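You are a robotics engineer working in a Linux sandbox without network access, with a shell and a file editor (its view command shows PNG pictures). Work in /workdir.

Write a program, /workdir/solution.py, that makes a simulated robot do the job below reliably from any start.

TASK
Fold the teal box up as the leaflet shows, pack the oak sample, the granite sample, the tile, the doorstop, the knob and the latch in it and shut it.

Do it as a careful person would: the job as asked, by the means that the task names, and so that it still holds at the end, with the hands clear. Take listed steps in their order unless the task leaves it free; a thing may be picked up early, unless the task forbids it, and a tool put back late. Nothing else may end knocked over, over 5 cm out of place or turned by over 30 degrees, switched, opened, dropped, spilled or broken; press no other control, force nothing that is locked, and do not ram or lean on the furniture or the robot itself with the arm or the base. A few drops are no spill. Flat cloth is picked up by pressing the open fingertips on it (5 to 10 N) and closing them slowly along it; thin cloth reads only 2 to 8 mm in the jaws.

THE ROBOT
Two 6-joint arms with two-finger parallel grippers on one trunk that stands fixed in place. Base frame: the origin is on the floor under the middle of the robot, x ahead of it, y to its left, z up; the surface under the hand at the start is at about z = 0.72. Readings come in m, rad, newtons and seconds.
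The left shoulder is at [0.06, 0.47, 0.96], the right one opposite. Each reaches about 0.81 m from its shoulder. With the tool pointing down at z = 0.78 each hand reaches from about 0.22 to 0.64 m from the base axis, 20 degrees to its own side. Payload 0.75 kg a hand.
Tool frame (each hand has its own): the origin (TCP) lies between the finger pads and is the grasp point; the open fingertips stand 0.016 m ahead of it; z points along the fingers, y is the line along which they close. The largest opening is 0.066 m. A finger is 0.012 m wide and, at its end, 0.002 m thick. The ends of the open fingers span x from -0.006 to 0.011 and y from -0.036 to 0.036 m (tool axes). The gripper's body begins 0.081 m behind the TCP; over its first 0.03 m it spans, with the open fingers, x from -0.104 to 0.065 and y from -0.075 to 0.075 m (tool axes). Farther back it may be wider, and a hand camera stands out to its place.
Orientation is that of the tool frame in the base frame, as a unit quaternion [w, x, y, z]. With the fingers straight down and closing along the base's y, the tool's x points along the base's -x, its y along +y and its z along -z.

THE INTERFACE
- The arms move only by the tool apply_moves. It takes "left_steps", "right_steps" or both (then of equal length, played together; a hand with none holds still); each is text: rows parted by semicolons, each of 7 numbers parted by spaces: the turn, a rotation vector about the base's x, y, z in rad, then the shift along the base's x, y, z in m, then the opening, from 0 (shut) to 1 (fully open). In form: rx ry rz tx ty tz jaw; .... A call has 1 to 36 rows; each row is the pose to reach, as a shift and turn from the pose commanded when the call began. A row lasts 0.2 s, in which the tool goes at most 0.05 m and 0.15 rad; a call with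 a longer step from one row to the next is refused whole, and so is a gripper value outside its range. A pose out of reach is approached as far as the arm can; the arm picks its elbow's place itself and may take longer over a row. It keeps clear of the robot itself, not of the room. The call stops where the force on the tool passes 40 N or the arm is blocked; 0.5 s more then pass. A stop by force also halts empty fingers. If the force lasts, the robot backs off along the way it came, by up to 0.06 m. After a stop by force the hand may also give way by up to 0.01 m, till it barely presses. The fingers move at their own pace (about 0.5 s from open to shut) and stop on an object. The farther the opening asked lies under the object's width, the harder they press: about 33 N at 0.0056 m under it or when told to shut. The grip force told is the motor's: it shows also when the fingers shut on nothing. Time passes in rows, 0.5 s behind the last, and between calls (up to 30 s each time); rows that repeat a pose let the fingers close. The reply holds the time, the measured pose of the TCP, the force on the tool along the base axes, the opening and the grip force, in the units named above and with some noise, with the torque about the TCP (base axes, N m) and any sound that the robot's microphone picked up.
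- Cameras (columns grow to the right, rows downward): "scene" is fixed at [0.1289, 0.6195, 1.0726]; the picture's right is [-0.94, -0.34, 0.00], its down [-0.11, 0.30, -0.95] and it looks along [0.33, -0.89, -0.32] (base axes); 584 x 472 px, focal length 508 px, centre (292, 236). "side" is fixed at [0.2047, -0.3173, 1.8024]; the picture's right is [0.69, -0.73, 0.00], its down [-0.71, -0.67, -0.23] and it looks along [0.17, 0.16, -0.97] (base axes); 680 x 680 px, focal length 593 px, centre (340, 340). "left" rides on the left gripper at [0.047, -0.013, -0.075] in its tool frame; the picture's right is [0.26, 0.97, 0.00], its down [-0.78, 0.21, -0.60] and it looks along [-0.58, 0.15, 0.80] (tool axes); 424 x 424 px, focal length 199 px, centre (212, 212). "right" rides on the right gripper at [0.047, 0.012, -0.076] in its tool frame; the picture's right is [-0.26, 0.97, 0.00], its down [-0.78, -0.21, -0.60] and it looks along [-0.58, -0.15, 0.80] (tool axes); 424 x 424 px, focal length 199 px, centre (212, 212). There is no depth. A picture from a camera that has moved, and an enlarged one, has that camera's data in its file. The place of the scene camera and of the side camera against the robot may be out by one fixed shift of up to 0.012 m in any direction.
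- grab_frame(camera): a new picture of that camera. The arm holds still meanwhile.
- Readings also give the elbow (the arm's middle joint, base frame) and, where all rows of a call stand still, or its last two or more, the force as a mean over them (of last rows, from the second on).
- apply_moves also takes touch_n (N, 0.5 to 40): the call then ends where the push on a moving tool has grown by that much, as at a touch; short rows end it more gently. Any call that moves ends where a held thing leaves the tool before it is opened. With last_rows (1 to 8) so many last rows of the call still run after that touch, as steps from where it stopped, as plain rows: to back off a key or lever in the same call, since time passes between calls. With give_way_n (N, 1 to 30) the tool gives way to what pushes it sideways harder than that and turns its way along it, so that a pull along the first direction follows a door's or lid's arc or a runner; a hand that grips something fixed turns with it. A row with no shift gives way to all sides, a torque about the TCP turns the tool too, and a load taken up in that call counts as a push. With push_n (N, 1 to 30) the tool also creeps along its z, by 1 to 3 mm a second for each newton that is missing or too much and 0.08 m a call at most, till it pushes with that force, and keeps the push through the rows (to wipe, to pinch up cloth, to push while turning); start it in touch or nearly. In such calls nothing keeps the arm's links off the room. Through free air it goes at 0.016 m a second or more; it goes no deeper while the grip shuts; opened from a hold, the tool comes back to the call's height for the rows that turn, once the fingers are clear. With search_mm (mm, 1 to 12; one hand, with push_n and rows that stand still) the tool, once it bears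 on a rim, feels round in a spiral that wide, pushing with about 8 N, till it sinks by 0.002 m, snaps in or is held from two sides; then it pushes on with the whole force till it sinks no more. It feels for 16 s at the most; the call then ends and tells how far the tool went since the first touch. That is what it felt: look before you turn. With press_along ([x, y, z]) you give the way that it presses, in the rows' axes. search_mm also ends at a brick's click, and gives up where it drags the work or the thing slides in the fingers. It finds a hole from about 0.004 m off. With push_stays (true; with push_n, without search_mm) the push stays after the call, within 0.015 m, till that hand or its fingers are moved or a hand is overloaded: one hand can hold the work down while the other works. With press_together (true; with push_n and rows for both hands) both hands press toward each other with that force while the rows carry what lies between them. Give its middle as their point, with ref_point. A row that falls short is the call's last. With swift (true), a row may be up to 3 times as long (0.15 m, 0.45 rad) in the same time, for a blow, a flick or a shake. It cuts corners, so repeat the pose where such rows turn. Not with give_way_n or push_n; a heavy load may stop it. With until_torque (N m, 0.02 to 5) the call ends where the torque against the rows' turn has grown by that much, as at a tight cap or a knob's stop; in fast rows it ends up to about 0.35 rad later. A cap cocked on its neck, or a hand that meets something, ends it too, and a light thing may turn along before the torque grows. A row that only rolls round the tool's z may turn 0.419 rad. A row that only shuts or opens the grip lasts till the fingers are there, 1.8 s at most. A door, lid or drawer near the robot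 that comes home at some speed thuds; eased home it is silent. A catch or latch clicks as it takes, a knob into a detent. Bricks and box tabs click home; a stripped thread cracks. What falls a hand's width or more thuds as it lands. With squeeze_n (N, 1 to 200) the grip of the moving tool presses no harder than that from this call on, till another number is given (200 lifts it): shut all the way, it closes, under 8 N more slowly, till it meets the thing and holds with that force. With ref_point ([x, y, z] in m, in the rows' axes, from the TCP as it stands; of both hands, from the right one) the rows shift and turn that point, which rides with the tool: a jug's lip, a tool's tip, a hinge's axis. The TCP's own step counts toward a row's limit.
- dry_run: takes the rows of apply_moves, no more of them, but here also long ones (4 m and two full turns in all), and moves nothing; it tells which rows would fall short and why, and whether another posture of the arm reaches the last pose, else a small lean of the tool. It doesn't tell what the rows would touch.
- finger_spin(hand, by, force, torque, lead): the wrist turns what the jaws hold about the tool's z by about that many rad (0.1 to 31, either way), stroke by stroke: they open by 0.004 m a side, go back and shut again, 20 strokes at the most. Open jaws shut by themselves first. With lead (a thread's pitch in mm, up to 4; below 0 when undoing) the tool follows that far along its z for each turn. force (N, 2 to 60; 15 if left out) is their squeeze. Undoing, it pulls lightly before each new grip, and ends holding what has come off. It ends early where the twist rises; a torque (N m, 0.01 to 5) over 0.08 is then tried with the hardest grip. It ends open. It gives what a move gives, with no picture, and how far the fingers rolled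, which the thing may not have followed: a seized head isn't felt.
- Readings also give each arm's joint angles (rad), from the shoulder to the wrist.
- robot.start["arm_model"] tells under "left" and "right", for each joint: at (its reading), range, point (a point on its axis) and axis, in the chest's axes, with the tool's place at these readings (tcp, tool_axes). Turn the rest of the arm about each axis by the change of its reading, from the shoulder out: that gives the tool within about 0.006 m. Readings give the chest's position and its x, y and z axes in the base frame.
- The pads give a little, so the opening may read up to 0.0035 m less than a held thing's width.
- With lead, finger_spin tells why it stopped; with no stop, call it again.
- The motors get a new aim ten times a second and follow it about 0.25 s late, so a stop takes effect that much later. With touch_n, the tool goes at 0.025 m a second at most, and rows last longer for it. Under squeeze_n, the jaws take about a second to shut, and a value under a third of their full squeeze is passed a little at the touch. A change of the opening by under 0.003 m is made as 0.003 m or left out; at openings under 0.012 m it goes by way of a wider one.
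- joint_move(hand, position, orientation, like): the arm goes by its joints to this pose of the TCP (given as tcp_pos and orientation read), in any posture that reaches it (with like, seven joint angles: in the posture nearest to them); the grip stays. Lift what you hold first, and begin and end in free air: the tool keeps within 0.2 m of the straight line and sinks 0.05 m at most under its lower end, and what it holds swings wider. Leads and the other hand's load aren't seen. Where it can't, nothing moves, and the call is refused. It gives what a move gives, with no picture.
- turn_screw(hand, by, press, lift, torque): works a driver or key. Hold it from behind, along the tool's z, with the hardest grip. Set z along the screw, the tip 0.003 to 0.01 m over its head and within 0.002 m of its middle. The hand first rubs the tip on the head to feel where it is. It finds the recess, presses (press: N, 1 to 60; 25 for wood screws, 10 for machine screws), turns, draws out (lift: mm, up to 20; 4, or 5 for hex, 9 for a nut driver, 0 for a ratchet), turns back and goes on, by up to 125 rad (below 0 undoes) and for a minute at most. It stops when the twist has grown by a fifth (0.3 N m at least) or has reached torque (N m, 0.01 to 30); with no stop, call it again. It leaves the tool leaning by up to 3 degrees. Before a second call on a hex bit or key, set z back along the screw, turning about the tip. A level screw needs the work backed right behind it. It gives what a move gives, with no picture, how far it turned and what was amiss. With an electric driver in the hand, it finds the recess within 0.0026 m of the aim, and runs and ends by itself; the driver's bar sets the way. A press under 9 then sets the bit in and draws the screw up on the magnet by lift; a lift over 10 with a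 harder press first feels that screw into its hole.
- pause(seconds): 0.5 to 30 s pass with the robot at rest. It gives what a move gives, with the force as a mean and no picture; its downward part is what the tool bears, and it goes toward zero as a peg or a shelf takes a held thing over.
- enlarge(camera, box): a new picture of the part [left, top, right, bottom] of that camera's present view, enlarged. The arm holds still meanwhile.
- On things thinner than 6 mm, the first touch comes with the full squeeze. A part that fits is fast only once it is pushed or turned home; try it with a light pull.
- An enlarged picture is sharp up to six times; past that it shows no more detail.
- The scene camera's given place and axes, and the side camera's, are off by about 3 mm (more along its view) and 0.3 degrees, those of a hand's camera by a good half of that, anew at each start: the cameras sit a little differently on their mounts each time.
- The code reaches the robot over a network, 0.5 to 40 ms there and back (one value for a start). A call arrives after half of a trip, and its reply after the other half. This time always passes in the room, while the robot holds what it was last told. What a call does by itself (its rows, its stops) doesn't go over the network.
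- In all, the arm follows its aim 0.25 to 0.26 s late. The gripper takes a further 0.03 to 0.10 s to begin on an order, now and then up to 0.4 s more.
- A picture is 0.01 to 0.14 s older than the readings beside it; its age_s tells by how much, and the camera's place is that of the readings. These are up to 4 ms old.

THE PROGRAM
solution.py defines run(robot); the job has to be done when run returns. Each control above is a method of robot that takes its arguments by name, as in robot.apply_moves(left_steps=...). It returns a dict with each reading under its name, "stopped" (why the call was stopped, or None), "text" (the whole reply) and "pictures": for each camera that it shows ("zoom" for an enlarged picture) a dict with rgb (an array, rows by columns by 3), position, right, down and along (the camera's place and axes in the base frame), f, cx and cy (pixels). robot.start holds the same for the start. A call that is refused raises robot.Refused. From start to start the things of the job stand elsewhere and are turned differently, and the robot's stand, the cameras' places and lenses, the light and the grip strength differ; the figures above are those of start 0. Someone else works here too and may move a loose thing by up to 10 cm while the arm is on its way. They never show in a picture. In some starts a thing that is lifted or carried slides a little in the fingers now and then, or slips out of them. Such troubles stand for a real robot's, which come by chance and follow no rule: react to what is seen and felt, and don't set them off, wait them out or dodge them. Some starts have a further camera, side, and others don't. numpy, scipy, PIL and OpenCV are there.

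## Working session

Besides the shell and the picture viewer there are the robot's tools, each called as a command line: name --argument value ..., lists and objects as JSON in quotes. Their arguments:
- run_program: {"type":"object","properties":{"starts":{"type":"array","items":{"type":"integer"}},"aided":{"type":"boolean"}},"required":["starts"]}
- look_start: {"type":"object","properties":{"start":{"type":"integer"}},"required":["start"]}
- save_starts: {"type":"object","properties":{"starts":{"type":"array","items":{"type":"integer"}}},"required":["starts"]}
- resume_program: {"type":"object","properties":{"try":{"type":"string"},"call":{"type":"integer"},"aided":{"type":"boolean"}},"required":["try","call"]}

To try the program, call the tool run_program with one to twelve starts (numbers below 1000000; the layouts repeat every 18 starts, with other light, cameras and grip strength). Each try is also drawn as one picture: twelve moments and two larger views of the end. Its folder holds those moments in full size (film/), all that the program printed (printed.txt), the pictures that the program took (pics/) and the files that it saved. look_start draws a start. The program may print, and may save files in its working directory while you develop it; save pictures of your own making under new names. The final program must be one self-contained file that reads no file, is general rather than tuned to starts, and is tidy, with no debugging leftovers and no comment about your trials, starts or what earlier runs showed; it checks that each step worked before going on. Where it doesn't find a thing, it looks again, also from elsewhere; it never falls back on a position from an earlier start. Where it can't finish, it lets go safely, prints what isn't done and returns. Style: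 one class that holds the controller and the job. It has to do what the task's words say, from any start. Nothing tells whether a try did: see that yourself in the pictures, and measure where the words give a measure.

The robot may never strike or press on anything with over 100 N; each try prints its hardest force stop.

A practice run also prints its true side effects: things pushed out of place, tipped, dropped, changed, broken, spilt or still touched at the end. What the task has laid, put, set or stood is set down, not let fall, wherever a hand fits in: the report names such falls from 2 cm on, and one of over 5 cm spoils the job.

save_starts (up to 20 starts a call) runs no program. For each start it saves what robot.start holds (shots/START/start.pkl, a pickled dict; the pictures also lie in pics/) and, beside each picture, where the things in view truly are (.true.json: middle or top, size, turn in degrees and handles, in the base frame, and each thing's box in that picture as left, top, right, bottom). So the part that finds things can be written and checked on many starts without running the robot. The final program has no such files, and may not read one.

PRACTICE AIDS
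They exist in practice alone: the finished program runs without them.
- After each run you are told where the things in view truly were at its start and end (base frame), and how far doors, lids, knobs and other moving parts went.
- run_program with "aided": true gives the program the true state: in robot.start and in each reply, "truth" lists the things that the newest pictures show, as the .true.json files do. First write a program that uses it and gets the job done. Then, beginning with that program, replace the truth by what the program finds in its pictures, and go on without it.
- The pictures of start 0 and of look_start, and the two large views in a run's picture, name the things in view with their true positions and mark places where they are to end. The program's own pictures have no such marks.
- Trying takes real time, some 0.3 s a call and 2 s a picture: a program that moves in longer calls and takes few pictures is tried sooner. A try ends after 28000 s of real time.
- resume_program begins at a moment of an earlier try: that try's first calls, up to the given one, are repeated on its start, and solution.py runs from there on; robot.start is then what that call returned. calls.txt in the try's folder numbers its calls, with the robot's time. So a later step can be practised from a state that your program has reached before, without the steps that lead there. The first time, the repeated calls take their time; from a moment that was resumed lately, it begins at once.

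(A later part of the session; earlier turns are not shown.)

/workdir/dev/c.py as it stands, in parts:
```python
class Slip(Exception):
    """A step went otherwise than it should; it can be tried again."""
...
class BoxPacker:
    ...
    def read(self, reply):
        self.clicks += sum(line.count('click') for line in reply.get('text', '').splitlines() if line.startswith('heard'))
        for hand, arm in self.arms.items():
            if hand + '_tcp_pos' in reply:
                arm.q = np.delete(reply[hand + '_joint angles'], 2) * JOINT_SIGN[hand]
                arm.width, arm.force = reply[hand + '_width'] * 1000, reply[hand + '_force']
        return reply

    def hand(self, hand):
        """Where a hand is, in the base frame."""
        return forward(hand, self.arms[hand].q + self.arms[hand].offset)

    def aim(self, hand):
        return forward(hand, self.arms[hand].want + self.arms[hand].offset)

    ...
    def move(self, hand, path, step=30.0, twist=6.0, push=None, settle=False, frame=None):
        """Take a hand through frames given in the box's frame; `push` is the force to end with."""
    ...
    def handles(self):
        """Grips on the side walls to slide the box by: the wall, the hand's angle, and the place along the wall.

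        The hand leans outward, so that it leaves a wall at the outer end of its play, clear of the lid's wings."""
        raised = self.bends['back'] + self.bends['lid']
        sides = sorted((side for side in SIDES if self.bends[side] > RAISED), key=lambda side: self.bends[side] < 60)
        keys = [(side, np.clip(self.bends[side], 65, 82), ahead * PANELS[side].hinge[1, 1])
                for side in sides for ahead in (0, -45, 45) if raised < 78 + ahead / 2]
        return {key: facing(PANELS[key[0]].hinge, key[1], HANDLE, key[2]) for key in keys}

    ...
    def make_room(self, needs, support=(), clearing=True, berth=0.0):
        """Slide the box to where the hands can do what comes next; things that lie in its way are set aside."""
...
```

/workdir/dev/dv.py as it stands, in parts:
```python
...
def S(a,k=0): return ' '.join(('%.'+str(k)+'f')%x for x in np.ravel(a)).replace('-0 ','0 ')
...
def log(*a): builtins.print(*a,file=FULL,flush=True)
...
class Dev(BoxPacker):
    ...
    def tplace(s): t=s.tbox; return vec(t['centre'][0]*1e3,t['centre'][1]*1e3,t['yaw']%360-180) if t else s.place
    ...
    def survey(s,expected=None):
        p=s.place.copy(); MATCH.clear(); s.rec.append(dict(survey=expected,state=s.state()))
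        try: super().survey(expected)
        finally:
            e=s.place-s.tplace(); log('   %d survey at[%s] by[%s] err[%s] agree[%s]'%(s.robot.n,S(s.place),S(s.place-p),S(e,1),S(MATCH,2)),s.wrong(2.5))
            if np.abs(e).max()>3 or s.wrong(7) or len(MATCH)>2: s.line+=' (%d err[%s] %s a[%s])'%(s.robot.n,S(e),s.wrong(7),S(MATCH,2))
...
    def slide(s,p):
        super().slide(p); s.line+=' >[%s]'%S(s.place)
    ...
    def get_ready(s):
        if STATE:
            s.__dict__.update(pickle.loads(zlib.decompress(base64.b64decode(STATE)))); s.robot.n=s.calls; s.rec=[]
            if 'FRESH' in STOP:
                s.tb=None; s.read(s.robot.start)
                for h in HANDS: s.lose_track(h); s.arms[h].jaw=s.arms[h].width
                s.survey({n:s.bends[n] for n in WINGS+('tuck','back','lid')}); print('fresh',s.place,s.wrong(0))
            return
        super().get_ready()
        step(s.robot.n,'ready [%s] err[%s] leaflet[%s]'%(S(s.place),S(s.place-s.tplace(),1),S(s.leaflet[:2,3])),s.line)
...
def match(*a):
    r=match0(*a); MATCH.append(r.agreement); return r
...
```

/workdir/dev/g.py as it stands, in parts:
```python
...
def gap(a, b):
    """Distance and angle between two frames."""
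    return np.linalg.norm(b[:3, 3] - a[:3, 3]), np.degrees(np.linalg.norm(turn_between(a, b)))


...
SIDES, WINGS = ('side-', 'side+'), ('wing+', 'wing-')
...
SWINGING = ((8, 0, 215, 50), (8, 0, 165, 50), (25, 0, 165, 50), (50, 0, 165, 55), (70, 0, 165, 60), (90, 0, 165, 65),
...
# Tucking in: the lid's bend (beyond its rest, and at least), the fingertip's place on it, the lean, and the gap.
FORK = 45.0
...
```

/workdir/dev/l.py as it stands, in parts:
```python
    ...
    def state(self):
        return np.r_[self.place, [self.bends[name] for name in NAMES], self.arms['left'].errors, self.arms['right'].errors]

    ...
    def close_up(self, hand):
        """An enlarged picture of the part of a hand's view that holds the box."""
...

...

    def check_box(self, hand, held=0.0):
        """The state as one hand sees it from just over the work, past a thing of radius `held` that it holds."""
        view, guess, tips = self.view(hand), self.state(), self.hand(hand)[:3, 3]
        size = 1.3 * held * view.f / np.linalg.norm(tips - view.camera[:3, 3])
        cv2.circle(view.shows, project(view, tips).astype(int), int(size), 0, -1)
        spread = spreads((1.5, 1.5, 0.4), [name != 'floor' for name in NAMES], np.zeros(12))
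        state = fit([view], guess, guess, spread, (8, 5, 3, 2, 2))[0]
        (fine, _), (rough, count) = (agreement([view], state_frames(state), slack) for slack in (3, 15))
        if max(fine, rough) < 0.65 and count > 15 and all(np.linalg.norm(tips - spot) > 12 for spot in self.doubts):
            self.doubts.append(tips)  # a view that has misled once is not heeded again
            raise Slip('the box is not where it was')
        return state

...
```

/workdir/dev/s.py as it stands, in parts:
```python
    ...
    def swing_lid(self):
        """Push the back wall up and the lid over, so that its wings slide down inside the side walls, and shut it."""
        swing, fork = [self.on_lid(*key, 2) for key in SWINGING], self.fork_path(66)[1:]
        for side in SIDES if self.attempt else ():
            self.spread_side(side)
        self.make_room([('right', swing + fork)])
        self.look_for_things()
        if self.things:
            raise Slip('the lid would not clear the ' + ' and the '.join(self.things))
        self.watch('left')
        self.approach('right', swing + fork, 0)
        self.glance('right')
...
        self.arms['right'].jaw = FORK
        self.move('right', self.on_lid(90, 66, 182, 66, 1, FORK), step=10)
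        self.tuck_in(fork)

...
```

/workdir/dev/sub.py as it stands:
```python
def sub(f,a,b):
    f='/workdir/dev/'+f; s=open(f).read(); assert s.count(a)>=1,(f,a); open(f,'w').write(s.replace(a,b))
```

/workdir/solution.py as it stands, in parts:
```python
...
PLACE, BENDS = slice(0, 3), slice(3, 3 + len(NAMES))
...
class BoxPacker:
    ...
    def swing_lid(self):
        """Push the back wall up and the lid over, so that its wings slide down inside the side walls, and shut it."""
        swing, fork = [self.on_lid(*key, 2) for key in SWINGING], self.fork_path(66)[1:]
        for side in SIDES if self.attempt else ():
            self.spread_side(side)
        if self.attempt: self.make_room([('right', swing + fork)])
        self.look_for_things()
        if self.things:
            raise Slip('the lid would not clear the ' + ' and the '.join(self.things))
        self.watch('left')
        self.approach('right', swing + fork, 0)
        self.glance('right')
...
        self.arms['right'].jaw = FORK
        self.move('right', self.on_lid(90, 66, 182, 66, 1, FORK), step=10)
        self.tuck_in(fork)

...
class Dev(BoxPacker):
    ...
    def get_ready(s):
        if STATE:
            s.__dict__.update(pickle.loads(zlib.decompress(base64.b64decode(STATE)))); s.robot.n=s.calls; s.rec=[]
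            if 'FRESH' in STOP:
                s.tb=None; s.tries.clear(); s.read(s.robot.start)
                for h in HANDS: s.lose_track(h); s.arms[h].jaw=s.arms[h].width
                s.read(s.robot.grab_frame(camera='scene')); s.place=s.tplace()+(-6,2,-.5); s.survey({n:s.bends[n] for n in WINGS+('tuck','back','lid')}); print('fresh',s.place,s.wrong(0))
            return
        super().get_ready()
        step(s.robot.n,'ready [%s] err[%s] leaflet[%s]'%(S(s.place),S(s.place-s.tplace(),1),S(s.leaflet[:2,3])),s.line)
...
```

```bash
cd /workdir/dev && ./fl 073 "swing_lid" "zzz" 170 | tail -60
```

```text
== 711 swing_lid 
720 glance by[0.2 -0.4 -0.0] err[-10.1 -0.1 -0.4] be+ 93/89 be- 93/90
722 r move w0.0 e[23 -5 34] F[-7 -13 29] box[27 46 -3 0] rim 81 s+ 90 be+ 89 be- 90 s- 89 inner 98 front 90 back 91 w+ 81 w- 89 lid 41 tuck 74 tile(-52 -60) knob(53 -
swing lid did not work: the lid has caught and pushed the box away
724 r move w0.0 e[2 -3 -2] F[1 0 -3] box[12 116 3 0] be- 95 w+ 78 lid 33
731 survey at[332 -32 12] by[-9 114 3] err[-4.0 -1.9 -0.1] agree[0.48 0.53 0.49 0.99] s+ 92/90 be+ 91/95 front 93/90 back 23/32 w+ 74/78 w- 85/89 lid 24/15 tuck 68/74
711 swing_lid  things tile[-7 2 1] knob[-4 -0] door[-6 1] oak [-7 2 0] latc[-5 2 -0] gran[-4 3 1] (731 err[-4 -2 -0] back 23/32 lid 24/15 a[0.48 0.53 0.49 0.99]) | be+ 95
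== 731 swing_lid 
swing lid did not work: there is no room for the right hand
740 survey at[329 -26 12] by[-3 6 -0] err[-7.0 3.6 -0.4] agree[0.44 1.00] be+ 92/95 front 93/90 back 26/32 lid 20/15
731 swing_lid  things knob[-2 0] tile[-5 1 1] door[-4 1] oak [-4 2 -0] latc[-3 1 -0] gran[-1 2 -0] (740 err[-7 4 -0]  a[0.44 1.00]) | 
== 740 swing_lid 
swing lid did not work: there is no room for the right hand
749 survey at[328 -27 12] by[-1 -1 -0] err[-7.6 2.9 -0.4] agree[0.96 1.00] be+ 93/95 front 93/90 back 26/32 lid 21/15 tuck 71/74
740 swing_lid  things knob[-3 0] tile[-6 2 0] door[-5 2] oak [-5 3 0] latc[-4 2 0] gran[-2 3 -0] (749 err[-8 3 -0]  a[0.96 1.00]) | 
== 749 swing_lid 
swing lid did not work: there is no room for the right hand
758 survey at[328 -27 12] by[0 0 -0] err[-7.9 2.6 -0.5] agree[0.97 0.99] front 93/90 back 20/32 lid 30/15 tuck 64/74
749 swing_lid  things knob[-4 2] tile[-7 4 3] oak [-9 5 -0] door[-7 4] latc[-6 3 1] gran[-4 5 -0] (758 err[-8 3 -0] back 20/32 lid 30/15 tuck 64/74 a[0.97 0.99]) | 
== 758 swing_lid 
swing lid did not work: there is no room for the right hand
767 survey at[328 -27 12] by[0 0 0] err[-7.7 3.0 -0.3] agree[0.96 1.00] front 93/90 back 14/32 lid 39/15 tuck 55/74
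758 swing_lid  things knob[-2 1] tile[-6 4 2] oak [-9 5 -0] door[-6 3] latc[-5 3 1] gran[-2 4 0] (767 err[-8 3 -0] back 14/32 lid 39/15 tuck 55/74 a[0.96 1.00]) | 
== 767 swing_lid 
swing lid did not work: there is no room for the right hand
776 survey at[329 -27 11] by[0 0 -0] err[-7.3 3.1 -0.6] agree[0.97 0.99] front 92/90 back 27/32 lid 19/15
767 swing_lid  things knob[-3 1] tile[-6 3 2] oak [-9 4 -0] door[-7 3] latc[-5 3 -0] gran[-3 4 -1] (776 err[-7 3 -1]  a[0.97 0.99]) | 
== 776 swing_lid 
swing lid did not work: there is no room for the right hand
785 survey at[329 -27 12] by[0 0 0] err[-7.5 3.2 -0.5] agree[0.96 0.99] front 92/90 back 28/32
776 swing_lid  things knob[-3 2] tile[-6 4 3] oak [-9 5 1] door[-6 4] latc[-5 3 2] gran[-3 5 1] (785 err[-7 3 -0]  a[0.96 0.99]) | 
== 785 swing_lid 
swing lid did not work: there is no room for the right hand
794 survey at[328 -28 12] by[-1 -1 0] err[-8.1 1.9 -0.4] agree[0.97 0.99] front 92/90 back 27/32 lid 20/15
785 swing_lid  things knob[-3 1] tile[-5 2 -0] door[-4 2] oak [-5 3 1] latc[-4 2 -1] gran[-1 3 0] (794 err[-8 2 -0]  a[0.97 0.99]) | 
Not done (swing lid keeps failing): the box is not shut; not packed: nothing.
END calls 796 t 1561 cpu 77 {'oak ': '-54 40 12', 'gran': '47 45 12', 'tile': '-52 -60 12', 'door': '49 -64 14', 'knob': '53 -17 14', 'latc': '-8 -8 13'} front 90 back 32
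```

```bash
cd /workdir/dev && python3 - <<'E'
from sub import sub
sub('c.py',"for ahead in ((0, -45, 45) if raised < 40 else (45,) if raised < 100 else ())]","for ahead in (0, -45, 45) if raised < 78 + ahead / 2]")
sub('s.py','''        self.move('right', swing[1:], step=15, twist=5)
        self.bends.update(back=90, lid=66)
        place = match([self.close_up('left')], self.state(), ('lid',), (90, 90, 18)).state[PLACE]
        if np.linalg.norm((place - self.place)[:2]) > 20:
            self.place = place
            self.bends.update(back=45, lid=25)
            raise Slip('the lid has caught and pushed the box away')
        self.arms['right'].jaw = FORK
''','''        before = self.place_from('left')
        self.move('right', swing[1:-2], step=15, twist=5)
        self.bends.update(back=90, lid=50)
        pushed = np.linalg.norm((self.place_from('left') - before)[:2])
        if pushed + gap(self.hand('right'), self.aim('right'))[0] > 16:
            self.move('right', swing[-4:-7:-1], step=15, twist=5)
            self.bends.update(back=35, lid=15)
            raise Slip('a wing has caught on a side wall')
        self.move('right', swing[-2:], step=15, twist=5)
        self.arms['right'].jaw = FORK
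''')
sub('l.py','''    def check_box(self''','''    def place_from(self, hand):
        """The box's place as one hand sees it from afar."""
        return match([self.close_up(hand)], self.state(), ('lid',), (24, 24, 6)).state[PLACE]

    def check_box(self''')
sub('g.py',"(90, 20, 165, 65), (90, 35, 165, 65), (90, 50, 165, 65), (90, 60, 165, 65), (90, 66, 165, 66))","(90, 20, 165, 65), (90, 37, 165, 65), (90, 54, 165, 65), (90, 60, 165, 65), (90, 66, 165, 66))")
sub('dv.py',"    def slide(s,p):","""    def place_from(s,hand):
        p=super().place_from(hand); log('   place_from',S(p-s.place,1),S(p-s.tplace(),1)); return p
    def slide(s,p):""")
E
cat > /tmp/patch.py <<'E'
s=open('/workdir/solution.py').read()
s=s.replace("s.survey({n:s.bends[n] for n in WINGS","s.read(s.robot.grab_frame(camera='scene')); s.place=s.tplace()+(-6,2,-.5); s.survey({n:s.bends[n] for n in WINGS")
s=s.replace("        self.make_room([('right', swing + fork)])\n","        if self.attempt: self.make_room([('right', swing + fork)])\n")
s=s.replace("s.tb=None; s.read(s.robot.start)","s.tb=None; s.tries.clear(); s.read(s.robot.start)")
open('/workdir/solution.py','w').write(s)
E
./mk dev FRESH 070 704; python3 /tmp/patch.py
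```

```text
(no output)
```

resume_program --try "066_start43" --call 701 --aided true

```text
start 43: the program ran to its end; ended at 1530 s after 84 calls; force stops 0; side effects: none; picture: runs/074_start43/film.png
truly, at the start (base frame, m): teal box middle [0.371, -0.232, 0.721], turned -157.0 degrees; oak sample middle [0.396, 0.09, 0.729], turned 101.0 degrees; teal box inside top [0.372, -0.233, 0.723], turned -157.0 degrees; granite sample middle [0.505, 0.188, 0.729], turned -92.0 degrees; tile middle [0.527, 0.022, 0.729], turned -156.0 degrees; doorstop middle [0.277, 0.03, 0.731], turned -13.0 degrees; knob middle [0.6, -0.05, 0.731], turned -174.0 degrees; latch middle [0.285, 0.139, 0.73], turned -127.0 degrees; teal box front wall middle [0.322, -0.115, 0.721], turned to -0.0 degrees (shut 90.0, open 0.0); teal box right side middle [0.26, -0.279, 0.721], turned to 0.0 degrees (shut 90.0, open 0.0); teal box left side middle [0.483, -0.184, 0.721], turned to 0.0 degrees (shut 90.0, open 0.0); teal box wall top middle [0.311, -0.09, 0.721], turned to -0.0 degrees (shut 90.0, open 0.0); teal box back wall middle [0.421, -0.348, 0.721], turned to -0.0 degrees (shut 90.0, open 0.0); teal box right front ear middle [0.21, -0.162, 0.721], turned to -0.0 degrees (shut 90.0, open 0.0); teal box inner wall middle [0.3, -0.065, 0.721], turned to 0.0 degrees (shut 90.0, open 0.0); teal box left front ear middle [0.432, -0.067, 0.721], turned to -0.0 degrees (shut 90.0, open 0.0)
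truly, at the end (base frame, m): teal box middle [0.34, -0.08, 0.721], turned -165.0 degrees; oak sample middle [0.278, -0.055, 0.732], turned -75.0 degrees; teal box inside top [0.34, -0.082, 0.723], turned -165.0 degrees; granite sample middle [0.375, -0.025, 0.732], turned -75.0 degrees; tile middle [0.306, -0.151, 0.732], turned -74.0 degrees; knob middle [0.396, -0.083, 0.734], turned -110.0 degrees; latch middle [0.335, -0.089, 0.733], turned -75.0 degrees; teal box right back ear middle [0.298, -0.192, 0.746], turned to 91.2 degrees (shut 90.0, open 0.0); teal box back wall middle [0.366, -0.178, 0.746], turned to 89.7 degrees (shut 90.0, open 0.0); teal box right lid wing middle [0.251, -0.107, 0.748], turned to 88.7 degrees (shut 90.0, open 0.0); teal box lid middle [0.341, -0.085, 0.768], turned to 92.0 degrees (shut 90.0, open 0.0); teal box right side middle [0.246, -0.105, 0.746], turned to 89.4 degrees (shut 90.0, open 0.0)
truly, parts that move: teal box front wall turns from 90 (shut) to 0 (open) degrees: -0 at the start, -0 to 89.5 on the way, 89.5 at the end; teal box right side turns from 90 (shut) to 0 (open) degrees: 0 at the start, 0 to 89.4 on the way, 89.4 at the end; teal box left side turns from 90 (shut) to 0 (open) degrees: 0 at the start, 0 to 91.4 on the way, 89.4 at the end; teal box wall top turns from 90 (shut) to 0 (open) degrees: -0 at the start, -0 to 80.7 on the way, 80.7 at the end; teal box back wall turns from 90 (shut) to 0 (open) degrees: -0 at the start, -0 to 90.6 on the way, 89.7 at the end; teal box right front ear turns from 90 (shut) to 0 (open) degrees: -0 at the start, -0 to -0 on the way, -0 at the end; teal box inner wall turns from 90 (shut) to 0 (open) degrees: 0 at the start, 0 to 98.4 on the way, 98.3 at the end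; teal box left front ear turns from 90 (shut) to 0 (open) degrees: -0 at the start, -0 to -0 on the way, -0 at the end
0 fresh [320.8 -80.6  14.7] rim 81/81 s+ 91/91 be+ 93/89 be- 93/90 s- 88/89 inner 98/98 front 90/90 back 25/24 w+ 87/87 w- 87/89 lid -2/-1
711 swing lid did not work: a wing has caught on a side wall
730 The box is folded, packed and shut.
730 END calls 788 t 1530 cpu 21 {'oak ': '-53 40 12', 'gran': '48 44 12', 'tile': '-51 -60 12', 'door': '49 -64 14', 'knob': '53 -17 14', 'latc': '-7 -7 13'} front 90 back 90 lid 92 tuck 88 w+ 88 w- 89
```

```bash
cd /workdir/dev && ./fl 074 "swing_lid" "zzz" 130 | grep -v glance | head -50
```

```text
== 711 swing_lid 
place_from 5.3 -1.8 0.1 -4.7 -1.9 -0.3
723 r move w0.0 e[11 -4 17] F[-6 -10 18] box[19 20 -1 0] rim 81 s+ 91 be+ 89 be- 90 s- 89 inner 98 front 90 back 91 w+ 86 w- 8
place_from 8.9 25.1 -1.4 -4.1 1.1 -0.7
725 r move w0.0 e[0 -2 0] F[5 2 -1] box[19 20 -1 0] be+ 95 be- 95 back 64 w+ 83 lid 24
swing lid did not work: a wing has caught on a side wall
726 r move w0.0 e[0 -2 -1] F[0 0 -3] box[19 20 -1 0] back 35 lid 15
730 survey at[332 -57 13] by[11 24 -2] err[-2.3 0.1 -1.1] agree[0.46 0.99] w- 85/89
711 swing_lid  things tile[-7 2 1] knob[-5 0] door[-6 1] oak [-7 3 1] latc[-5 2 -0] gran[-4 3 1] | be+ 95 be- 95 back 35 w+ 83 lid
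== 730 swing_lid 
736 r move w25.8 e[0 -1 1] F[-8 -5 1] box[5 -1 1 0] 
737 r jaws 0 w2.8 e[1 -2 1] F[-7 -4 1] box[4 -1 0 0] s+ 88
738 r move w2.8 e[-1 0 1] F[-10 -6 3] box[9 0 1 0] 
739 r wait w2.8 e[0 0 2] F[-8 -4 3] box[9 0 1 0] 
740 r jaws 22 w21.8 e[1 -2 -0] F[-5 -2 2] box[9 0 1 0] 
741 r move w21.8 e[1 -1 0] F[0 0 -4] box[9 0 1 0] 
745 survey at[332 -54 14] by[3 3 1] err[-6.0 1.4 -0.2] agree[1.00 1.00] 
749 r move w26.0 e[0 0 1] F[1 0 3] box[5 -5 0 0] 
750 r jaws 0 w2.8 e[0 1 -1] F[9 4 7] box[4 -6 0 0] 
751 r move w2.8 e[-2 1 0] F[-11 -6 2] box[8 -6 1 0] 
752 r move w2.8 e[-1 1 -1] F[10 8 -5] box[1 -29 1 0] 
753 r move w2.8 e[-1 1 -1] F[-1 1 3] box[10 -2 -1 0] 
754 r jaws 22 w21.8 e[1 -4 -1] F[1 1 1] box[10 -2 -1 0] 
755 r move w21.8 e[0 -3 -1] F[1 0 -3] box[10 -2 -1 0] 
759 survey at[333 -77 14] by[3 3 -2] err[-6.7 2.0 -0.8] agree[0.98 0.98] 
place_from 1.1 -1.7 -0.0 -3.8 -0.3 -0.7
771 r move w0.0 e[0 -3 2] F[-4 -4 1] box[4 -3 1 0] w+ 86 lid 51
place_from 1.2 -0.6 0.3 -3.7 0.8 -0.3
773 r move w0.0 e[0 -1 2] F[-4 -3 2] box[4 -3 1 0] lid 64
774 r move w45.4 e[0 -3 0] F[-4 -5 0] box[4 -3 1 0] 
775 r move w45.4 e[1 0 0] F[-6 -8 0] box[4 -3 1 0] lid 65
776 r move w45.4 e[0 -1 2] F[6 8 -2] box[4 -4 1 0] lid 84 tuck 91
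777 r move w45.4 e[2 -3 2] F[6 6 -2] box[4 -4 1 0] lid 86
778 r move w45.4 e[1 -3 2] F[-3 -5 3] box[4 -4 1 0] lid 89
779 r move w45.4 e[1 0 -3] F[1 1 3] box[4 -4 1 0] lid 91
780 r move w45.4 e[-1 -5 -7] F[-4 -6 2] box[4 -4 1 0] w+ 88 tuck 88
781 r wait w45.4 e[-2 -3 -8] F[-1 -3 2] box[4 -4 1 0] 
782 r move w45.4 e[-1 -2 -1] F[2 1 -2] box[4 -4 1 0] 
786 survey at[333 -81 15] by[-2 -3 0] err[-7.0 -0.5 -0.3] agree[0.92 0.99] be+ 95/91 be- 95/91 back 86/90 w+ 83/88 lid 95/92 tu
730 swing_lid  w2.8 (745 err[-6 1 -0]  a[1.00 1.00]) w2.8 >[330 -80 16] (759 err[-7 2 -1]  a[0.98 0.98]) things knob[-5 1] tile[-7
The box is folded, packed and shut.
END calls 788 t 1530 cpu 21 {'oak ': '-53 40 12', 'gran': '48 44 12', 'tile': '-51 -60 12', 'door': '49 -64 14', 'knob': '53 -17 1
```

```bash
cd /workdir/dev; cat dry; head -12 fake.py; ./mk dev; cp ../solution.py /tmp/sol_075.py
```

```text
#!/bin/bash
cd /workdir/dev; export OMP_NUM_THREADS=1 OPENBLAS_NUM_THREADS=1; (python3 fake.py $(seq ${1:-0} 2 ${2:-17}) > /tmp/f1 2>&1 &  python3 fake.py $(seq $((${1:-0}+1)) 2 ${2:-17}) >/tmp/f2 2>&1; wait); cat /tmp/f1 /tmp/f2 | grep -v "^The box" | tr -d "'" > /tmp/dry.txt
python3 - <<'PY'
import re
for l in open('/tmp/dry.txt'):
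    w=l.split()
    if not re.search(r'FAIL|Error|\{|!-|![0-2]\b|Not done',l): continue
    print(w[0],int(w[0])%18 if w[0].isdigit() else l,'slides',len(re.findall(r'\[\d+,',l)),' '.join(x for x in re.findall(r'\S*(?:!-|![0-2]\b|\{)\S*|FAIL.*|.*Error.*',l))[:260])
PY
"""kinematic stand-in with perfect sight: checks the planning on all layouts"""
import traceback,sys,pickle,numpy as np,time,json,glob
exec(compile(''.join(open('/workdir/dev/'+f).read() for f in 'g.py v.py w.py i.py c.py l.py j.py p.py s.py'.split()),'all','exec'))
np.set_printoptions(precision=0,suppress=True,linewidth=200)
LAY=pickle.load(open('/workdir/dev/layouts.pkl','rb'))
def nearest(postures, like):
    postures = like + (postures - like + np.pi) % (2 * np.pi) - np.pi
    far = np.abs(postures - like).sum(-1, keepdims=True)
    return np.where(far[0] <= far[1], postures[0], postures[1])
class Fake:
    Refused=ZeroDivisionError
    def __init__(s,st):
```

```bash
cd /workdir/dev && (nohup sh -c './dry > /tmp/dry_a.txt 2>&1; ./dry 18 89 > /tmp/dry_b.txt 2>&1' >/dev/null 2>&1 &) ; echo started
```

```text
started
```

run_program --starts '[36,51,40,48,53]' --aided true

```text
start 36: the program ran to its end; ended at 337 s after 114 calls; force stops 0; side effects: none; picture: runs/075_start36/film.png
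truly, at the start (base frame, m): teal box middle [0.379, -0.295, 0.721], turned 168.0 degrees; oak sample middle [0.353, 0.124, 0.729], turned -48.0 degrees; teal box inside top [0.378, -0.296, 0.723], turned 168.0 degrees; granite sample middle [0.447, 0.144, 0.729], turned -120.0 degrees; tile middle [0.473, 0.002, 0.729], turned -15.0 degrees; doorstop middle [0.322, -0.05, 0.731], turned 122.0 degrees; knob middle [0.556, -0.05, 0.731], turned 93.0 degrees; latch middle [0.618, 0.115, 0.73], turned -141.0 degrees; teal box front wall middle [0.405, -0.171, 0.721], turned to -0.0 degrees (shut 90.0, open 0.0); teal box wall top middle [0.411, -0.144, 0.721], turned to -0.0 degrees (shut 90.0, open 0.0); teal box inner wall middle [0.417, -0.117, 0.721], turned to 0.0 degrees (shut 90.0, open 0.0); teal box right front ear middle [0.287, -0.144, 0.721], turned to -0.0 degrees (shut 90.0, open 0.0); teal box right side middle [0.26, -0.269, 0.721], turned to 0.0 degrees (shut 90.0, open 0.0); teal box left front ear middle [0.524, -0.196, 0.721], turned to -0.0 degrees (shut 90.0, open 0.0); teal box left side middle [0.497, -0.32, 0.721], turned to 0.0 degrees (shut 90.0, open 0.0); teal box back wall middle [0.352, -0.418, 0.721], turned to -0.0 degrees (shut 90.0, open 0.0)
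truly, at the end (base frame, m): teal box middle [0.37, -0.307, 0.722], turned 157.0 degrees; oak sample middle [0.353, 0.124, 0.729], turned -48.0 degrees; teal box inside top [0.369, -0.309, 0.723], turned 157.0 degrees; granite sample middle [0.447, 0.144, 0.729], turned -120.0 degrees; tile middle [0.473, 0.002, 0.729], turned -15.0 degrees; doorstop middle [0.322, -0.05, 0.731], turned 122.0 degrees; knob middle [0.556, -0.05, 0.731], turned 93.0 degrees; latch middle [0.618, 0.115, 0.73], turned -141.0 degrees; teal box left back ear middle [0.412, -0.462, 0.746], turned to -1.0 degrees (shut 90.0, open 0.0); teal box back wall middle [0.319, -0.423, 0.722], turned to 0.0 degrees (shut 90.0, open 0.0); teal box right back ear middle [0.209, -0.374, 0.723], turned to 1.2 degrees (shut 90.0, open 0.0); teal box lid middle [0.271, -0.534, 0.722], turned to -0.0 degrees (shut 90.0, open 0.0); teal box left side middle [0.461, -0.347, 0.746], turned to 82.3 degrees (shut 90.0, open 0.0); teal box right lid wing middle [0.168, -0.493, 0.722], turned to 0.3 degrees (shut 90.0, open 0.0); teal box right side middle [0.258, -0.259, 0.722], turned to 1.1 degrees (shut 90.0, open 0.0); teal box left lid wing middle [0.372, -0.581, 0.722], turned to 0.2 degrees (shut 90.0, open 0.0)
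truly, parts that move: teal box front wall turns from 90 (shut) to 0 (open) degrees: -0 at the start, -3.5 to 0.6 on the way, 0 at the end; teal box wall top turns from 90 (shut) to 0 (open) degrees: -0 at the start, -0 to 0.8 on the way, 0.6 at the end; teal box inner wall turns from 90 (shut) to 0 (open) degrees: 0 at the start, 0 to 1.1 on the way, 1.1 at the end; teal box right front ear turns from 90 (shut) to 0 (open) degrees: -0 at the start, -0 to 0.5 on the way, 0.5 at the end; teal box right side turns from 90 (shut) to 0 (open) degrees: 0 at the start, 0 to 1.1 on the way, 1.1 at the end; teal box left front ear turns from 90 (shut) to 0 (open) degrees: -0 at the start, -14.3 to 49.5 on the way, -2.7 at the end; teal box left side turns from 90 (shut) to 0 (open) degrees: 0 at the start, -0.1 to 141.8 on the way, 82.3 at the end; teal box back wall turns from 90 (shut) to 0 (open) degrees: -0 at the start, -0 to 0.1 on the way, 0 at the end
95 raise side did not work: there is no room for the right hand
97 raise side did not work: there is no room for the right hand
99 raise side did not work: there is no room for the right hand
101 raise side did not work: there is no room for the right hand
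103 raise side did not work: there is no room for the right hand
105 raise side did not work: there is no room for the right hand
107 raise side did not work: there is no room for the right hand
109 raise side did not work: there is no room for the right hand
109 Not done (raise side keeps failing): the box is neither folded up nor shut; not packed: oak sample, granite sample, tile, doorstop, knob, latch.
109 END calls 114 t 337 cpu 131 {} front 0 back 0 lid -0 tuck 0 w+ 0 w- 0

start 51: the program ran to its end; ended at 1708 s after 869 calls; force stops 0; side effects: none; picture: runs/075_start51/film.png
truly, at the start (base frame, m): teal box middle [0.31, -0.242, 0.721], turned 179.0 degrees; oak sample middle [0.21, 0.167, 0.729], turned 132.0 degrees; teal box inside top [0.31, -0.243, 0.723], turned 179.0 degrees; granite sample middle [0.458, 0.076, 0.729], turned -84.0 degrees; tile middle [0.44, -0.022, 0.729], turned -170.0 degrees; doorstop middle [0.232, 0.008, 0.731], turned -86.0 degrees; knob middle [0.569, 0.003, 0.731], turned -165.0 degrees; latch middle [0.503, -0.203, 0.73], turned 68.0 degrees; teal box left side middle [0.431, -0.244, 0.721], turned to 0.0 degrees (shut 90.0, open 0.0); teal box inner wall middle [0.314, -0.06, 0.721], turned to 0.0 degrees (shut 90.0, open 0.0); teal box left front ear middle [0.434, -0.117, 0.721], turned to -0.0 degrees (shut 90.0, open 0.0); teal box front wall middle [0.312, -0.116, 0.721], turned to -0.0 degrees (shut 90.0, open 0.0); teal box wall top middle [0.313, -0.088, 0.721], turned to -0.0 degrees (shut 90.0, open 0.0); teal box left back ear middle [0.428, -0.37, 0.721], turned to 0.0 degrees (shut 90.0, open 0.0); teal box back wall middle [0.307, -0.368, 0.721], turned to -0.0 degrees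 (shut 90.0, open 0.0); teal box right side middle [0.189, -0.239, 0.721], turned to 0.0 degrees (shut 90.0, open 0.0)
truly, at the end (base frame, m): teal box middle [0.343, -0.235, 0.721], turned -174.0 degrees; oak sample middle [0.388, -0.181, 0.732], turned -174.0 degrees; teal box inside top [0.343, -0.236, 0.723], turned -174.0 degrees; granite sample middle [0.29, -0.2, 0.732], turned -82.0 degrees; tile middle [0.297, -0.295, 0.732], turned -84.0 degrees; doorstop middle [0.404, -0.291, 0.734], turned 40.0 degrees; knob middle [0.39, -0.243, 0.734], turned -98.0 degrees; latch middle [0.346, -0.246, 0.733], turned 96.0 degrees; teal box right back ear middle [0.285, -0.34, 0.746], turned to 90.7 degrees (shut 90.0, open 0.0); teal box back wall middle [0.354, -0.337, 0.746], turned to 87.5 degrees (shut 90.0, open 0.0); teal box lid middle [0.344, -0.242, 0.771], turned to 92.0 degrees (shut 90.0, open 0.0); teal box left back ear middle [0.423, -0.324, 0.746], turned to 90.7 degrees (shut 90.0, open 0.0); teal box right lid wing middle [0.252, -0.248, 0.752], turned to 89.1 degrees (shut 90.0, open 0.0); teal box right side middle [0.247, -0.245, 0.746], turned to 89.5 degrees (shut 90.0, open 0.0); teal box left lid wing middle [0.435, -0.228, 0.752], turned to 89.0 degrees (shut 90.0, open 0.0); teal box left side middle [0.439, -0.224, 0.746], turned to 89.5 degrees (shut 90.0, open 0.0)
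truly, parts that move: teal box left side turns from 90 (shut) to 0 (open) degrees: 0 at the start, 0 to 137.9 on the way, 89.5 at the end; teal box inner wall turns from 90 (shut) to 0 (open) degrees: 0 at the start, -1.2 to 110 on the way, 98.5 at the end; teal box left front ear turns from 90 (shut) to 0 (open) degrees: -0 at the start, -5.1 to 156 on the way, 89.6 at the end; teal box front wall turns from 90 (shut) to 0 (open) degrees: -0 at the start, -1.2 to 90.9 on the way, 89.5 at the end; teal box wall top turns from 90 (shut) to 0 (open) degrees: -0 at the start, -0.2 to 102.7 on the way, 80.6 at the end; teal box left back ear turns from 90 (shut) to 0 (open) degrees: 0 at the start, -5.2 to 157.3 on the way, 90.7 at the end; teal box back wall turns from 90 (shut) to 0 (open) degrees: -0 at the start, -0.9 to 87.5 on the way, 87.5 at the end; teal box right side turns from 90 (shut) to 0 (open) degrees: 0 at the start, -0.2 to 138.6 on the way, 89.5 at the end
613 pack did not work: the knob is not where it was
840 The box is folded, packed and shut.
840 END calls 869 t 1708 cpu 117 {'oak ': '50 49 12', 'gran': '-49 40 12', 'tile': '-52 -55 12', 'door': '55 -62 14', 'knob': '46 -13 14', 'latc': '2 -11 13'} front 90 back 88 lid 92 tuck 88 w+ 89 w- 89

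start 40: the program ran to its end; ended at 1480 s after 757 calls; force stops 0; side effects: none; picture: runs/075_start40/film.png
truly, at the start (base frame, m): teal box middle [0.335, -0.306, 0.721], turned 160.0 degrees; oak sample middle [0.491, -0.029, 0.729], turned -56.0 degrees; teal box inside top [0.334, -0.307, 0.723], turned 160.0 degrees; granite sample middle [0.238, 0.051, 0.729], turned -150.0 degrees; tile middle [0.431, 0.186, 0.729], turned 157.0 degrees; doorstop middle [0.583, -0.036, 0.731], turned -178.0 degrees; knob middle [0.415, 0.103, 0.731], turned 134.0 degrees; latch middle [0.355, -0.017, 0.73], turned -174.0 degrees; teal box front wall middle [0.379, -0.187, 0.721], turned to -0.0 degrees (shut 90.0, open 0.0); teal box wall top middle [0.388, -0.161, 0.721], turned to -0.0 degrees (shut 90.0, open 0.0); teal box inner wall middle [0.398, -0.136, 0.721], turned to 0.0 degrees (shut 90.0, open 0.0); teal box left front ear middle [0.493, -0.228, 0.721], turned to -0.0 degrees (shut 90.0, open 0.0); teal box left side middle [0.448, -0.348, 0.721], turned to 0.0 degrees (shut 90.0, open 0.0); teal box right front ear middle [0.266, -0.144, 0.721], turned to -0.0 degrees (shut 90.0, open 0.0); sample box leaflet middle [0.637, -0.347, 0.853], turned -91.0 degrees; teal box right side middle [0.221, -0.264, 0.721], turned to 0.0 degrees (shut 90.0, open 0.0)
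truly, at the end (base frame, m): teal box middle [0.419, -0.221, 0.721], turned 179.0 degrees; oak sample middle [0.371, -0.263, 0.732], turned 92.0 degrees; teal box inside top [0.419, -0.223, 0.723], turned 179.0 degrees; granite sample middle [0.371, -0.176, 0.732], turned 88.0 degrees; tile middle [0.469, -0.174, 0.732], turned 89.0 degrees; doorstop middle [0.47, -0.277, 0.734], turned 102.0 degrees; knob middle [0.47, -0.222, 0.734], turned 134.0 degrees; latch middle [0.421, -0.214, 0.733], turned -90.0 degrees; teal box right back ear middle [0.348, -0.318, 0.746], turned to 90.2 degrees (shut 90.0, open 0.0); teal box back wall middle [0.417, -0.324, 0.746], turned to 87.5 degrees (shut 90.0, open 0.0); teal box right lid wing middle [0.327, -0.223, 0.751], turned to 89.5 degrees (shut 90.0, open 0.0); teal box lid middle [0.419, -0.228, 0.771], turned to 92.4 degrees (shut 90.0, open 0.0); teal box right side middle [0.323, -0.219, 0.746], turned to 89.5 degrees (shut 90.0, open 0.0); teal box left back ear middle [0.486, -0.321, 0.746], turned to 90.2 degrees (shut 90.0, open 0.0); teal box left lid wing middle [0.511, -0.227, 0.751], turned to 89.2 degrees (shut 90.0, open 0.0); sample box leaflet middle [0.637, -0.347, 0.853], turned -91.0 degrees
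truly, parts that move: teal box front wall turns from 90 (shut) to 0 (open) degrees: -0 at the start, -0.7 to 90.9 on the way, 89.5 at the end; teal box wall top turns from 90 (shut) to 0 (open) degrees: -0 at the start, -0.2 to 102.2 on the way, 81.9 at the end; teal box inner wall turns from 90 (shut) to 0 (open) degrees: 0 at the start, 0 to 109.9 on the way, 97.2 at the end; teal box left front ear turns from 90 (shut) to 0 (open) degrees: -0 at the start, -7.6 to 157.6 on the way, 89.6 at the end; teal box left side turns from 90 (shut) to 0 (open) degrees: 0 at the start, -0.1 to 139.6 on the way, 88.7 at the end; teal box right front ear turns from 90 (shut) to 0 (open) degrees: -0 at the start, -6.8 to 157.6 on the way, 89.6 at the end; teal box right side turns from 90 (shut) to 0 (open) degrees: 0 at the start, -0.1 to 138.7 on the way, 89.5 at the end; teal box back wall turns from 90 (shut) to 0 (open) degrees: -0 at the start, -1.2 to 87.5 on the way, 87.5 at the end
498 pack did not work: the latch lies elsewhere now
684 swing lid did not work: the box is not where it was
698 The box is folded, packed and shut.
698 END calls 757 t 1480 cpu 93 {'oak ': '-47 -43 12', 'gran': '-49 44 12', 'tile': '49 48 12', 'door': '52 -55 14', 'knob': '51 0 14', 'latc': '2 7 13'} front 90 back 88 lid 92 tuck 87 w+ 89 w- 90

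start 48: the program ran to its end; ended at 1493 s after 769 calls; force stops 0; side effects: none; picture: runs/075_start48/film.png
truly, at the start (base frame, m): teal box middle [0.439, -0.276, 0.721], turned 171.0 degrees; oak sample middle [0.517, -0.016, 0.729], turned 8.0 degrees; teal box inside top [0.439, -0.278, 0.723], turned 171.0 degrees; granite sample middle [0.381, 0.088, 0.729], turned 100.0 degrees; tile middle [0.59, 0.135, 0.729], turned 67.0 degrees; doorstop middle [0.272, 0.023, 0.731], turned -35.0 degrees; knob middle [0.4, 0.257, 0.731], turned 57.0 degrees; latch middle [0.299, 0.173, 0.73], turned 3.0 degrees; teal box right front ear middle [0.34, -0.131, 0.721], turned to -0.0 degrees (shut 90.0, open 0.0); teal box right side middle [0.32, -0.257, 0.721], turned to 0.0 degrees (shut 90.0, open 0.0); teal box front wall middle [0.46, -0.152, 0.721], turned to -0.0 degrees (shut 90.0, open 0.0); teal box wall top middle [0.464, -0.124, 0.721], turned to -0.0 degrees (shut 90.0, open 0.0); teal box inner wall middle [0.469, -0.097, 0.721], turned to 0.0 degrees (shut 90.0, open 0.0); teal box right back ear middle [0.3, -0.381, 0.721], turned to 0.0 degrees (shut 90.0, open 0.0); teal box back wall middle [0.419, -0.401, 0.721], turned to -0.0 degrees (shut 90.0, open 0.0); teal box left front ear middle [0.579, -0.17, 0.721], turned to -0.0 degrees (shut 90.0, open 0.0)
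truly, at the end (base frame, m): teal box middle [0.361, -0.099, 0.721], turned -166.0 degrees; oak sample middle [0.305, -0.066, 0.732], turned 104.0 degrees; teal box inside top [0.361, -0.1, 0.723], turned -166.0 degrees; granite sample middle [0.398, -0.037, 0.732], turned -75.0 degrees; tile middle [0.329, -0.168, 0.732], turned 95.0 degrees; doorstop middle [0.426, -0.142, 0.734], turned 101.0 degrees; knob middle [0.416, -0.091, 0.734], turned 161.0 degrees; latch middle [0.364, -0.099, 0.733], turned 103.0 degrees; teal box right back ear middle [0.318, -0.211, 0.746], turned to 90.3 degrees (shut 90.0, open 0.0); teal box back wall middle [0.387, -0.198, 0.746], turned to 87.5 degrees (shut 90.0, open 0.0); teal box right lid wing middle [0.273, -0.125, 0.752], turned to 89.8 degrees (shut 90.0, open 0.0); teal box left back ear middle [0.452, -0.176, 0.746], turned to 90.3 degrees (shut 90.0, open 0.0); teal box right side middle [0.267, -0.123, 0.746], turned to 89.4 degrees (shut 90.0, open 0.0); teal box lid middle [0.363, -0.106, 0.771], turned to 92.1 degrees (shut 90.0, open 0.0)
truly, parts that move: teal box right front ear turns from 90 (shut) to 0 (open) degrees: -0 at the start, -4 to 158.1 on the way, 89.6 at the end; teal box right side turns from 90 (shut) to 0 (open) degrees: 0 at the start, -0.1 to 137.4 on the way, 89.4 at the end; teal box front wall turns from 90 (shut) to 0 (open) degrees: -0 at the start, -2.2 to 90.5 on the way, 89.5 at the end; teal box wall top turns from 90 (shut) to 0 (open) degrees: -0 at the start, -0.1 to 108.5 on the way, 82.1 at the end; teal box inner wall turns from 90 (shut) to 0 (open) degrees: 0 at the start, 0 to 108.8 on the way, 97 at the end; teal box right back ear turns from 90 (shut) to 0 (open) degrees: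 0 at the start, -4.4 to 158 on the way, 90.3 at the end; teal box back wall turns from 90 (shut) to 0 (open) degrees: -0 at the start, -0.2 to 87.5 on the way, 87.5 at the end; teal box left front ear turns from 90 (shut) to 0 (open) degrees: -0 at the start, -6.6 to 158.7 on the way, 89.6 at the end
549 pack did not work: a pose was out of reach
578 pack did not work: a pose was out of reach
694 bend tuck did not work: the right hand holds 0.0 mm
707 The box is folded, packed and shut.
707 END calls 769 t 1494 cpu 104 {'oak ': '-46 46 12', 'gran': '51 51 12', 'tile': '-48 -59 12', 'door': '53 -57 14', 'knob': '55 -6 14', 'latc': '3 -1 13'} front 90 back 88 lid 92 tuck 88 w+ 89 w- 90

start 53: the program ran to its end; ended at 1587 s after 807 calls; force stops 1, the hardest at 40 N; side effects: none; picture: runs/075_start53/film.png
truly, at the start (base frame, m): teal box middle [0.519, -0.284, 0.721], turned 178.0 degrees; oak sample middle [0.415, -0.027, 0.729], turned 165.0 degrees; teal box inside top [0.519, -0.286, 0.723], turned 178.0 degrees; granite sample middle [0.42, 0.156, 0.729], turned -56.0 degrees; tile middle [0.591, 0.223, 0.729], turned 135.0 degrees; doorstop middle [0.422, 0.05, 0.731], turned 51.0 degrees; knob middle [0.64, 0.118, 0.731], turned 144.0 degrees; latch middle [0.532, 0.132, 0.73], turned -165.0 degrees; teal box right front ear middle [0.403, -0.151, 0.721], turned to -0.0 degrees (shut 90.0, open 0.0); teal box right side middle [0.398, -0.279, 0.721], turned to 0.0 degrees (shut 90.0, open 0.0); teal box wall top middle [0.525, -0.13, 0.721], turned to 0.0 degrees (shut 90.0, open 0.0); teal box front wall middle [0.524, -0.158, 0.721], turned to 0.0 degrees (shut 90.0, open 0.0); teal box inner wall middle [0.526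, -0.102, 0.721], turned to 0.0 degrees (shut 90.0, open 0.0); teal box right back ear middle [0.393, -0.404, 0.722], turned to 0.0 degrees (shut 90.0, open 0.0); teal box left front ear middle [0.645, -0.162, 0.722], turned to 0.0 degrees (shut 90.0, open 0.0)
truly, at the end (base frame, m): teal box middle [0.428, -0.148, 0.721], turned -162.0 degrees; oak sample middle [0.459, -0.088, 0.732], turned 109.0 degrees; teal box inside top [0.428, -0.149, 0.723], turned -162.0 degrees; granite sample middle [0.396, -0.217, 0.732], turned -73.0 degrees; tile middle [0.364, -0.126, 0.732], turned 107.0 degrees; doorstop middle [0.49, -0.185, 0.734], turned 171.0 degrees; knob middle [0.483, -0.142, 0.734], turned 114.0 degrees; latch middle [0.425, -0.146, 0.733], turned -71.0 degrees; teal box right back ear middle [0.392, -0.262, 0.746], turned to 90.5 degrees (shut 90.0, open 0.0); teal box back wall middle [0.459, -0.245, 0.746], turned to 87.5 degrees (shut 90.0, open 0.0); teal box right lid wing middle [0.341, -0.179, 0.751], turned to 89.4 degrees (shut 90.0, open 0.0); teal box right side middle [0.336, -0.177, 0.746], turned to 89.5 degrees (shut 90.0, open 0.0); teal box lid middle [0.43, -0.154, 0.771], turned to 92.4 degrees (shut 90.0, open 0.0); teal box left back ear middle [0.523, -0.22, 0.746], turned to 90.5 degrees (shut 90.0, open 0.0)
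truly, parts that move: teal box right front ear turns from 90 (shut) to 0 (open) degrees: -0 at the start, -5.5 to 157.3 on the way, 89.6 at the end; teal box right side turns from 90 (shut) to 0 (open) degrees: 0 at the start, -0.4 to 138.1 on the way, 89.5 at the end; teal box wall top turns from 90 (shut) to 0 (open) degrees: 0 at the start, -0.2 to 100.8 on the way, 80.8 at the end; teal box front wall turns from 90 (shut) to 0 (open) degrees: 0 at the start, -0.7 to 90.5 on the way, 89.5 at the end; teal box inner wall turns from 90 (shut) to 0 (open) degrees: 0 at the start, 0 to 109 on the way, 98.3 at the end; teal box right back ear turns from 90 (shut) to 0 (open) degrees: 0 at the start, -5.5 to 157 on the way, 90.5 at the end; teal box left front ear turns from 90 (shut) to 0 (open) degrees: 0 at the start, -7.6 to 156.9 on the way, 89.6 at the end; teal box back wall turns from 90 (shut) to 0 (open) degrees: -0 at the start, -0.9 to 87.5 on the way, 87.5 at the end
318 roll in did not work: the left hand holds 0.0 mm
360 roll in did not work: stopped in row 1 (left hand): the force on the tool passed its limit at 40 N (the readings are from after the stop); the commanded pose is now the measured one
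718 swing lid did not work: the box is not where it was
748 The box is folded, packed and shut.
748 END calls 807 t 1587 cpu 186 {'oak ': '48 47 12', 'gran': '-52 -56 12', 'tile': '-54 41 12', 'door': '48 -54 14', 'knob': '54 -11 14', 'latc': '-2 3 13'} front 90 back 88 lid 92 tuck 87 w+ 89 w- 89
```

```bash
cd /workdir/dev; cat /tmp/dry_a.txt /tmp/dry_b.txt | cut -c1-200; cut -c1-170 ../runs/075_start36/steps.txt | head -9;  ./fl 075_start36 "tip_ear" "raise_side" 150 | head -3; ./fl 075_start36 "stand_side" "97 raise" 150
```

```text
AttributeError: AttributeError: types.SimpleNamespace object has no attribute lens
 slides 0 AttributeError: types.SimpleNamespace object has no attribute lens
AttributeError: AttributeError: types.SimpleNamespace object has no attribute lens
 slides 0 AttributeError: types.SimpleNamespace object has no attribute lens
AttributeError: AttributeError: types.SimpleNamespace object has no attribute lens
 slides 0 AttributeError: types.SimpleNamespace object has no attribute lens
AttributeError: AttributeError: types.SimpleNamespace object has no attribute lens
 slides 0 AttributeError: types.SimpleNamespace object has no attribute lens
43 ready [379 -292 -12] err[0.4 3.0 -0.0] leaflet[637 -216]  things tile[-1 4 1] latc[3 1 1] gran[1 2 1] door[-1 -1] oak [-1 2 1] knob[0 1]
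43 tip_ear fe+ w62.7 | fe+ 20
61 raise_side fe+ w42.4 >[390 -300 -16] | s+ 23
77 stand_side s+ w15.7 (95 err[0 2 -0] be- 18/1 a[0.92 0.92 0.92 0.92]) | fe+ -3 s+ 82
raise side did not work: there is no room for the right hand
95 raise_side be- (97 err[0 2 -0] be- 16/1 a[0.93 0.93 0.93 0.93]) | 
raise side did not work: there is no room for the right hand
97 raise_side be- (99 err[0 2 -0] be- 16/1 a[0.93 0.93]) | 
raise side did not work: there is no room for the right hand
== 43 tip_ear fe+
46 glance by[0.2 0.1 0.0] err[0.6 3.1 0.0] 
47 r move w65.9 e[0 1 -1] F[-3 -4 1] box[0 -3 0 0] 
== 77 stand_side s+
80 glance by[1.4 -0.3 -0.0] err[0.7 1.8 0.2] 
84 r move w30.2 e[4 -1 2] F[7 2 11] box[0 -2 0 0] front 1 fe+ 17 s+ 23
85 r jaws 0 w15.7 e[0 -1 3] F[4 -2 18] box[-2 -3 0 0] 
86 r move w2.2 e[2 -1 6] F[7 2 4] box[-3 -3 0 0] s+ 62
87 r move w1.9 e[-1 3 5] F[-3 -2 19] box[2 0 0 0] fe+ -3 s+ 139 be+ -3
88 r wait w1.9 e[-2 2 4] F[-2 -2 14] box[3 1 0 0] fe+ -14 s+ 142 be+ -12
89 r move w1.8 e[5 4 7] F[0 -1 17] box[5 1 1 0] fe+ -3 s+ 82 be+ -1
90 r jaws 22 w21.8 e[1 2 -2] F[1 -1 2] box[5 1 1 0] 
91 r move w21.8 e[0 -2 -0] F[1 0 -4] box[5 1 1 0] 
95 survey at[370 -305 -23] by[5 1 1] err[-0.1 1.7 -0.2] agree[0.92 0.92 0.92 0.92] be- 18/1
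77 stand_side s+ w15.7 (95 err[0 2 -0] be- 18/1 a[0.92 0.92 0.92 0.92]) | fe+ -3 s+ 82
== 95 raise_side be-
raise side did not work: there is no room for the right hand
97 survey at[370 -305 -23] by[0 0 -0] err[-0.1 1.9 -0.3] agree[0.93 0.93 0.93 0.93] be- 16/1
95 raise_side be- (97 err[0 2 -0] be- 16/1 a[0.93 0.93 0.93 0.93]) | 
== 97 raise_side be-
```

```bash
cd /workdir/dev && cat show.py | head -14; grep -n "def " fake.py; python3 show.py 075_start36 94 95
```

```text
"""show.py run call [call..]: the views with the state that was believed just after"""
exec(open('/workdir/dev/o.py').read())
R=glob.glob('/workdir/runs/%s*'%sys.argv[1])[0]; L=pickle.load(open(R+'/log.pkl','rb')); rec=[r for r in L['rec'] if 'n' in r]
pics=sorted(f for f in glob.glob(R+'/pics/*.png') if '/000_' not in f)
def getview(n):
    i=[r['n'] for r in rec].index(n); r=rec[i]; v=make_view(loadpic(pics[i+len(pics)-len(rec)]),r['hand'],r['q']); set_camera(v,r['state'][ERRORS[r['hand']]]); return v,r
def true_state(r):
    s=r['state'].copy(); s[PLACE]=r['tplace']; s[BENDS]=[r['tb'].get(n,0) for n in NAMES]; return s
if __name__=='__main__' and len(sys.argv)>2:
    ims=[]
    for a in sys.argv[2:]:
        v,r=getview(int(a.rstrip('t'))); s=true_state(r) if a[-1]=='t' else r['state']
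        ims.append(draw(v,s,1.4*424/v.image.shape[0],a+' %s %.2f %d'%(r['by'],*agreement([v],state_frames(s)))))
    grid(ims,3,'/tmp/a.png')
6:def nearest(postures, like):
12:    def __init__(s,st):
15:    def set(s,h,T):
18:    def apply_moves(s,**k):
26:    def joint_move(s,hand,position,orientation,like):
28:    def pause(s,**k): return dict(s.r)
30:    def get_ready(s):
38:    def survey(s,expected=None):
40:    def check_box(s,*a,**k): return s.state()
41:    def settle(s,h): pass
42:    def jaws(s,h,w,**k): return super().jaws(h,w,**k) if k.get('squeeze')==7 else min(super().jaws(h,w,**k),9)
43:    def grip(s,*a,**k): pass
44:    def lead(s,h,q): return 0
45:    def spot(s,h,n): return s.things[n]
46:    def look_for_things(s): pass
47:    def approach(s,hand,path,width,frame=None,rolls=ROLLS):
51:    def slide(s,p): s.slid=True; super().slide(p)
52:    def move_thing(s,p):
54:    def perform(s,a,args,b):
```

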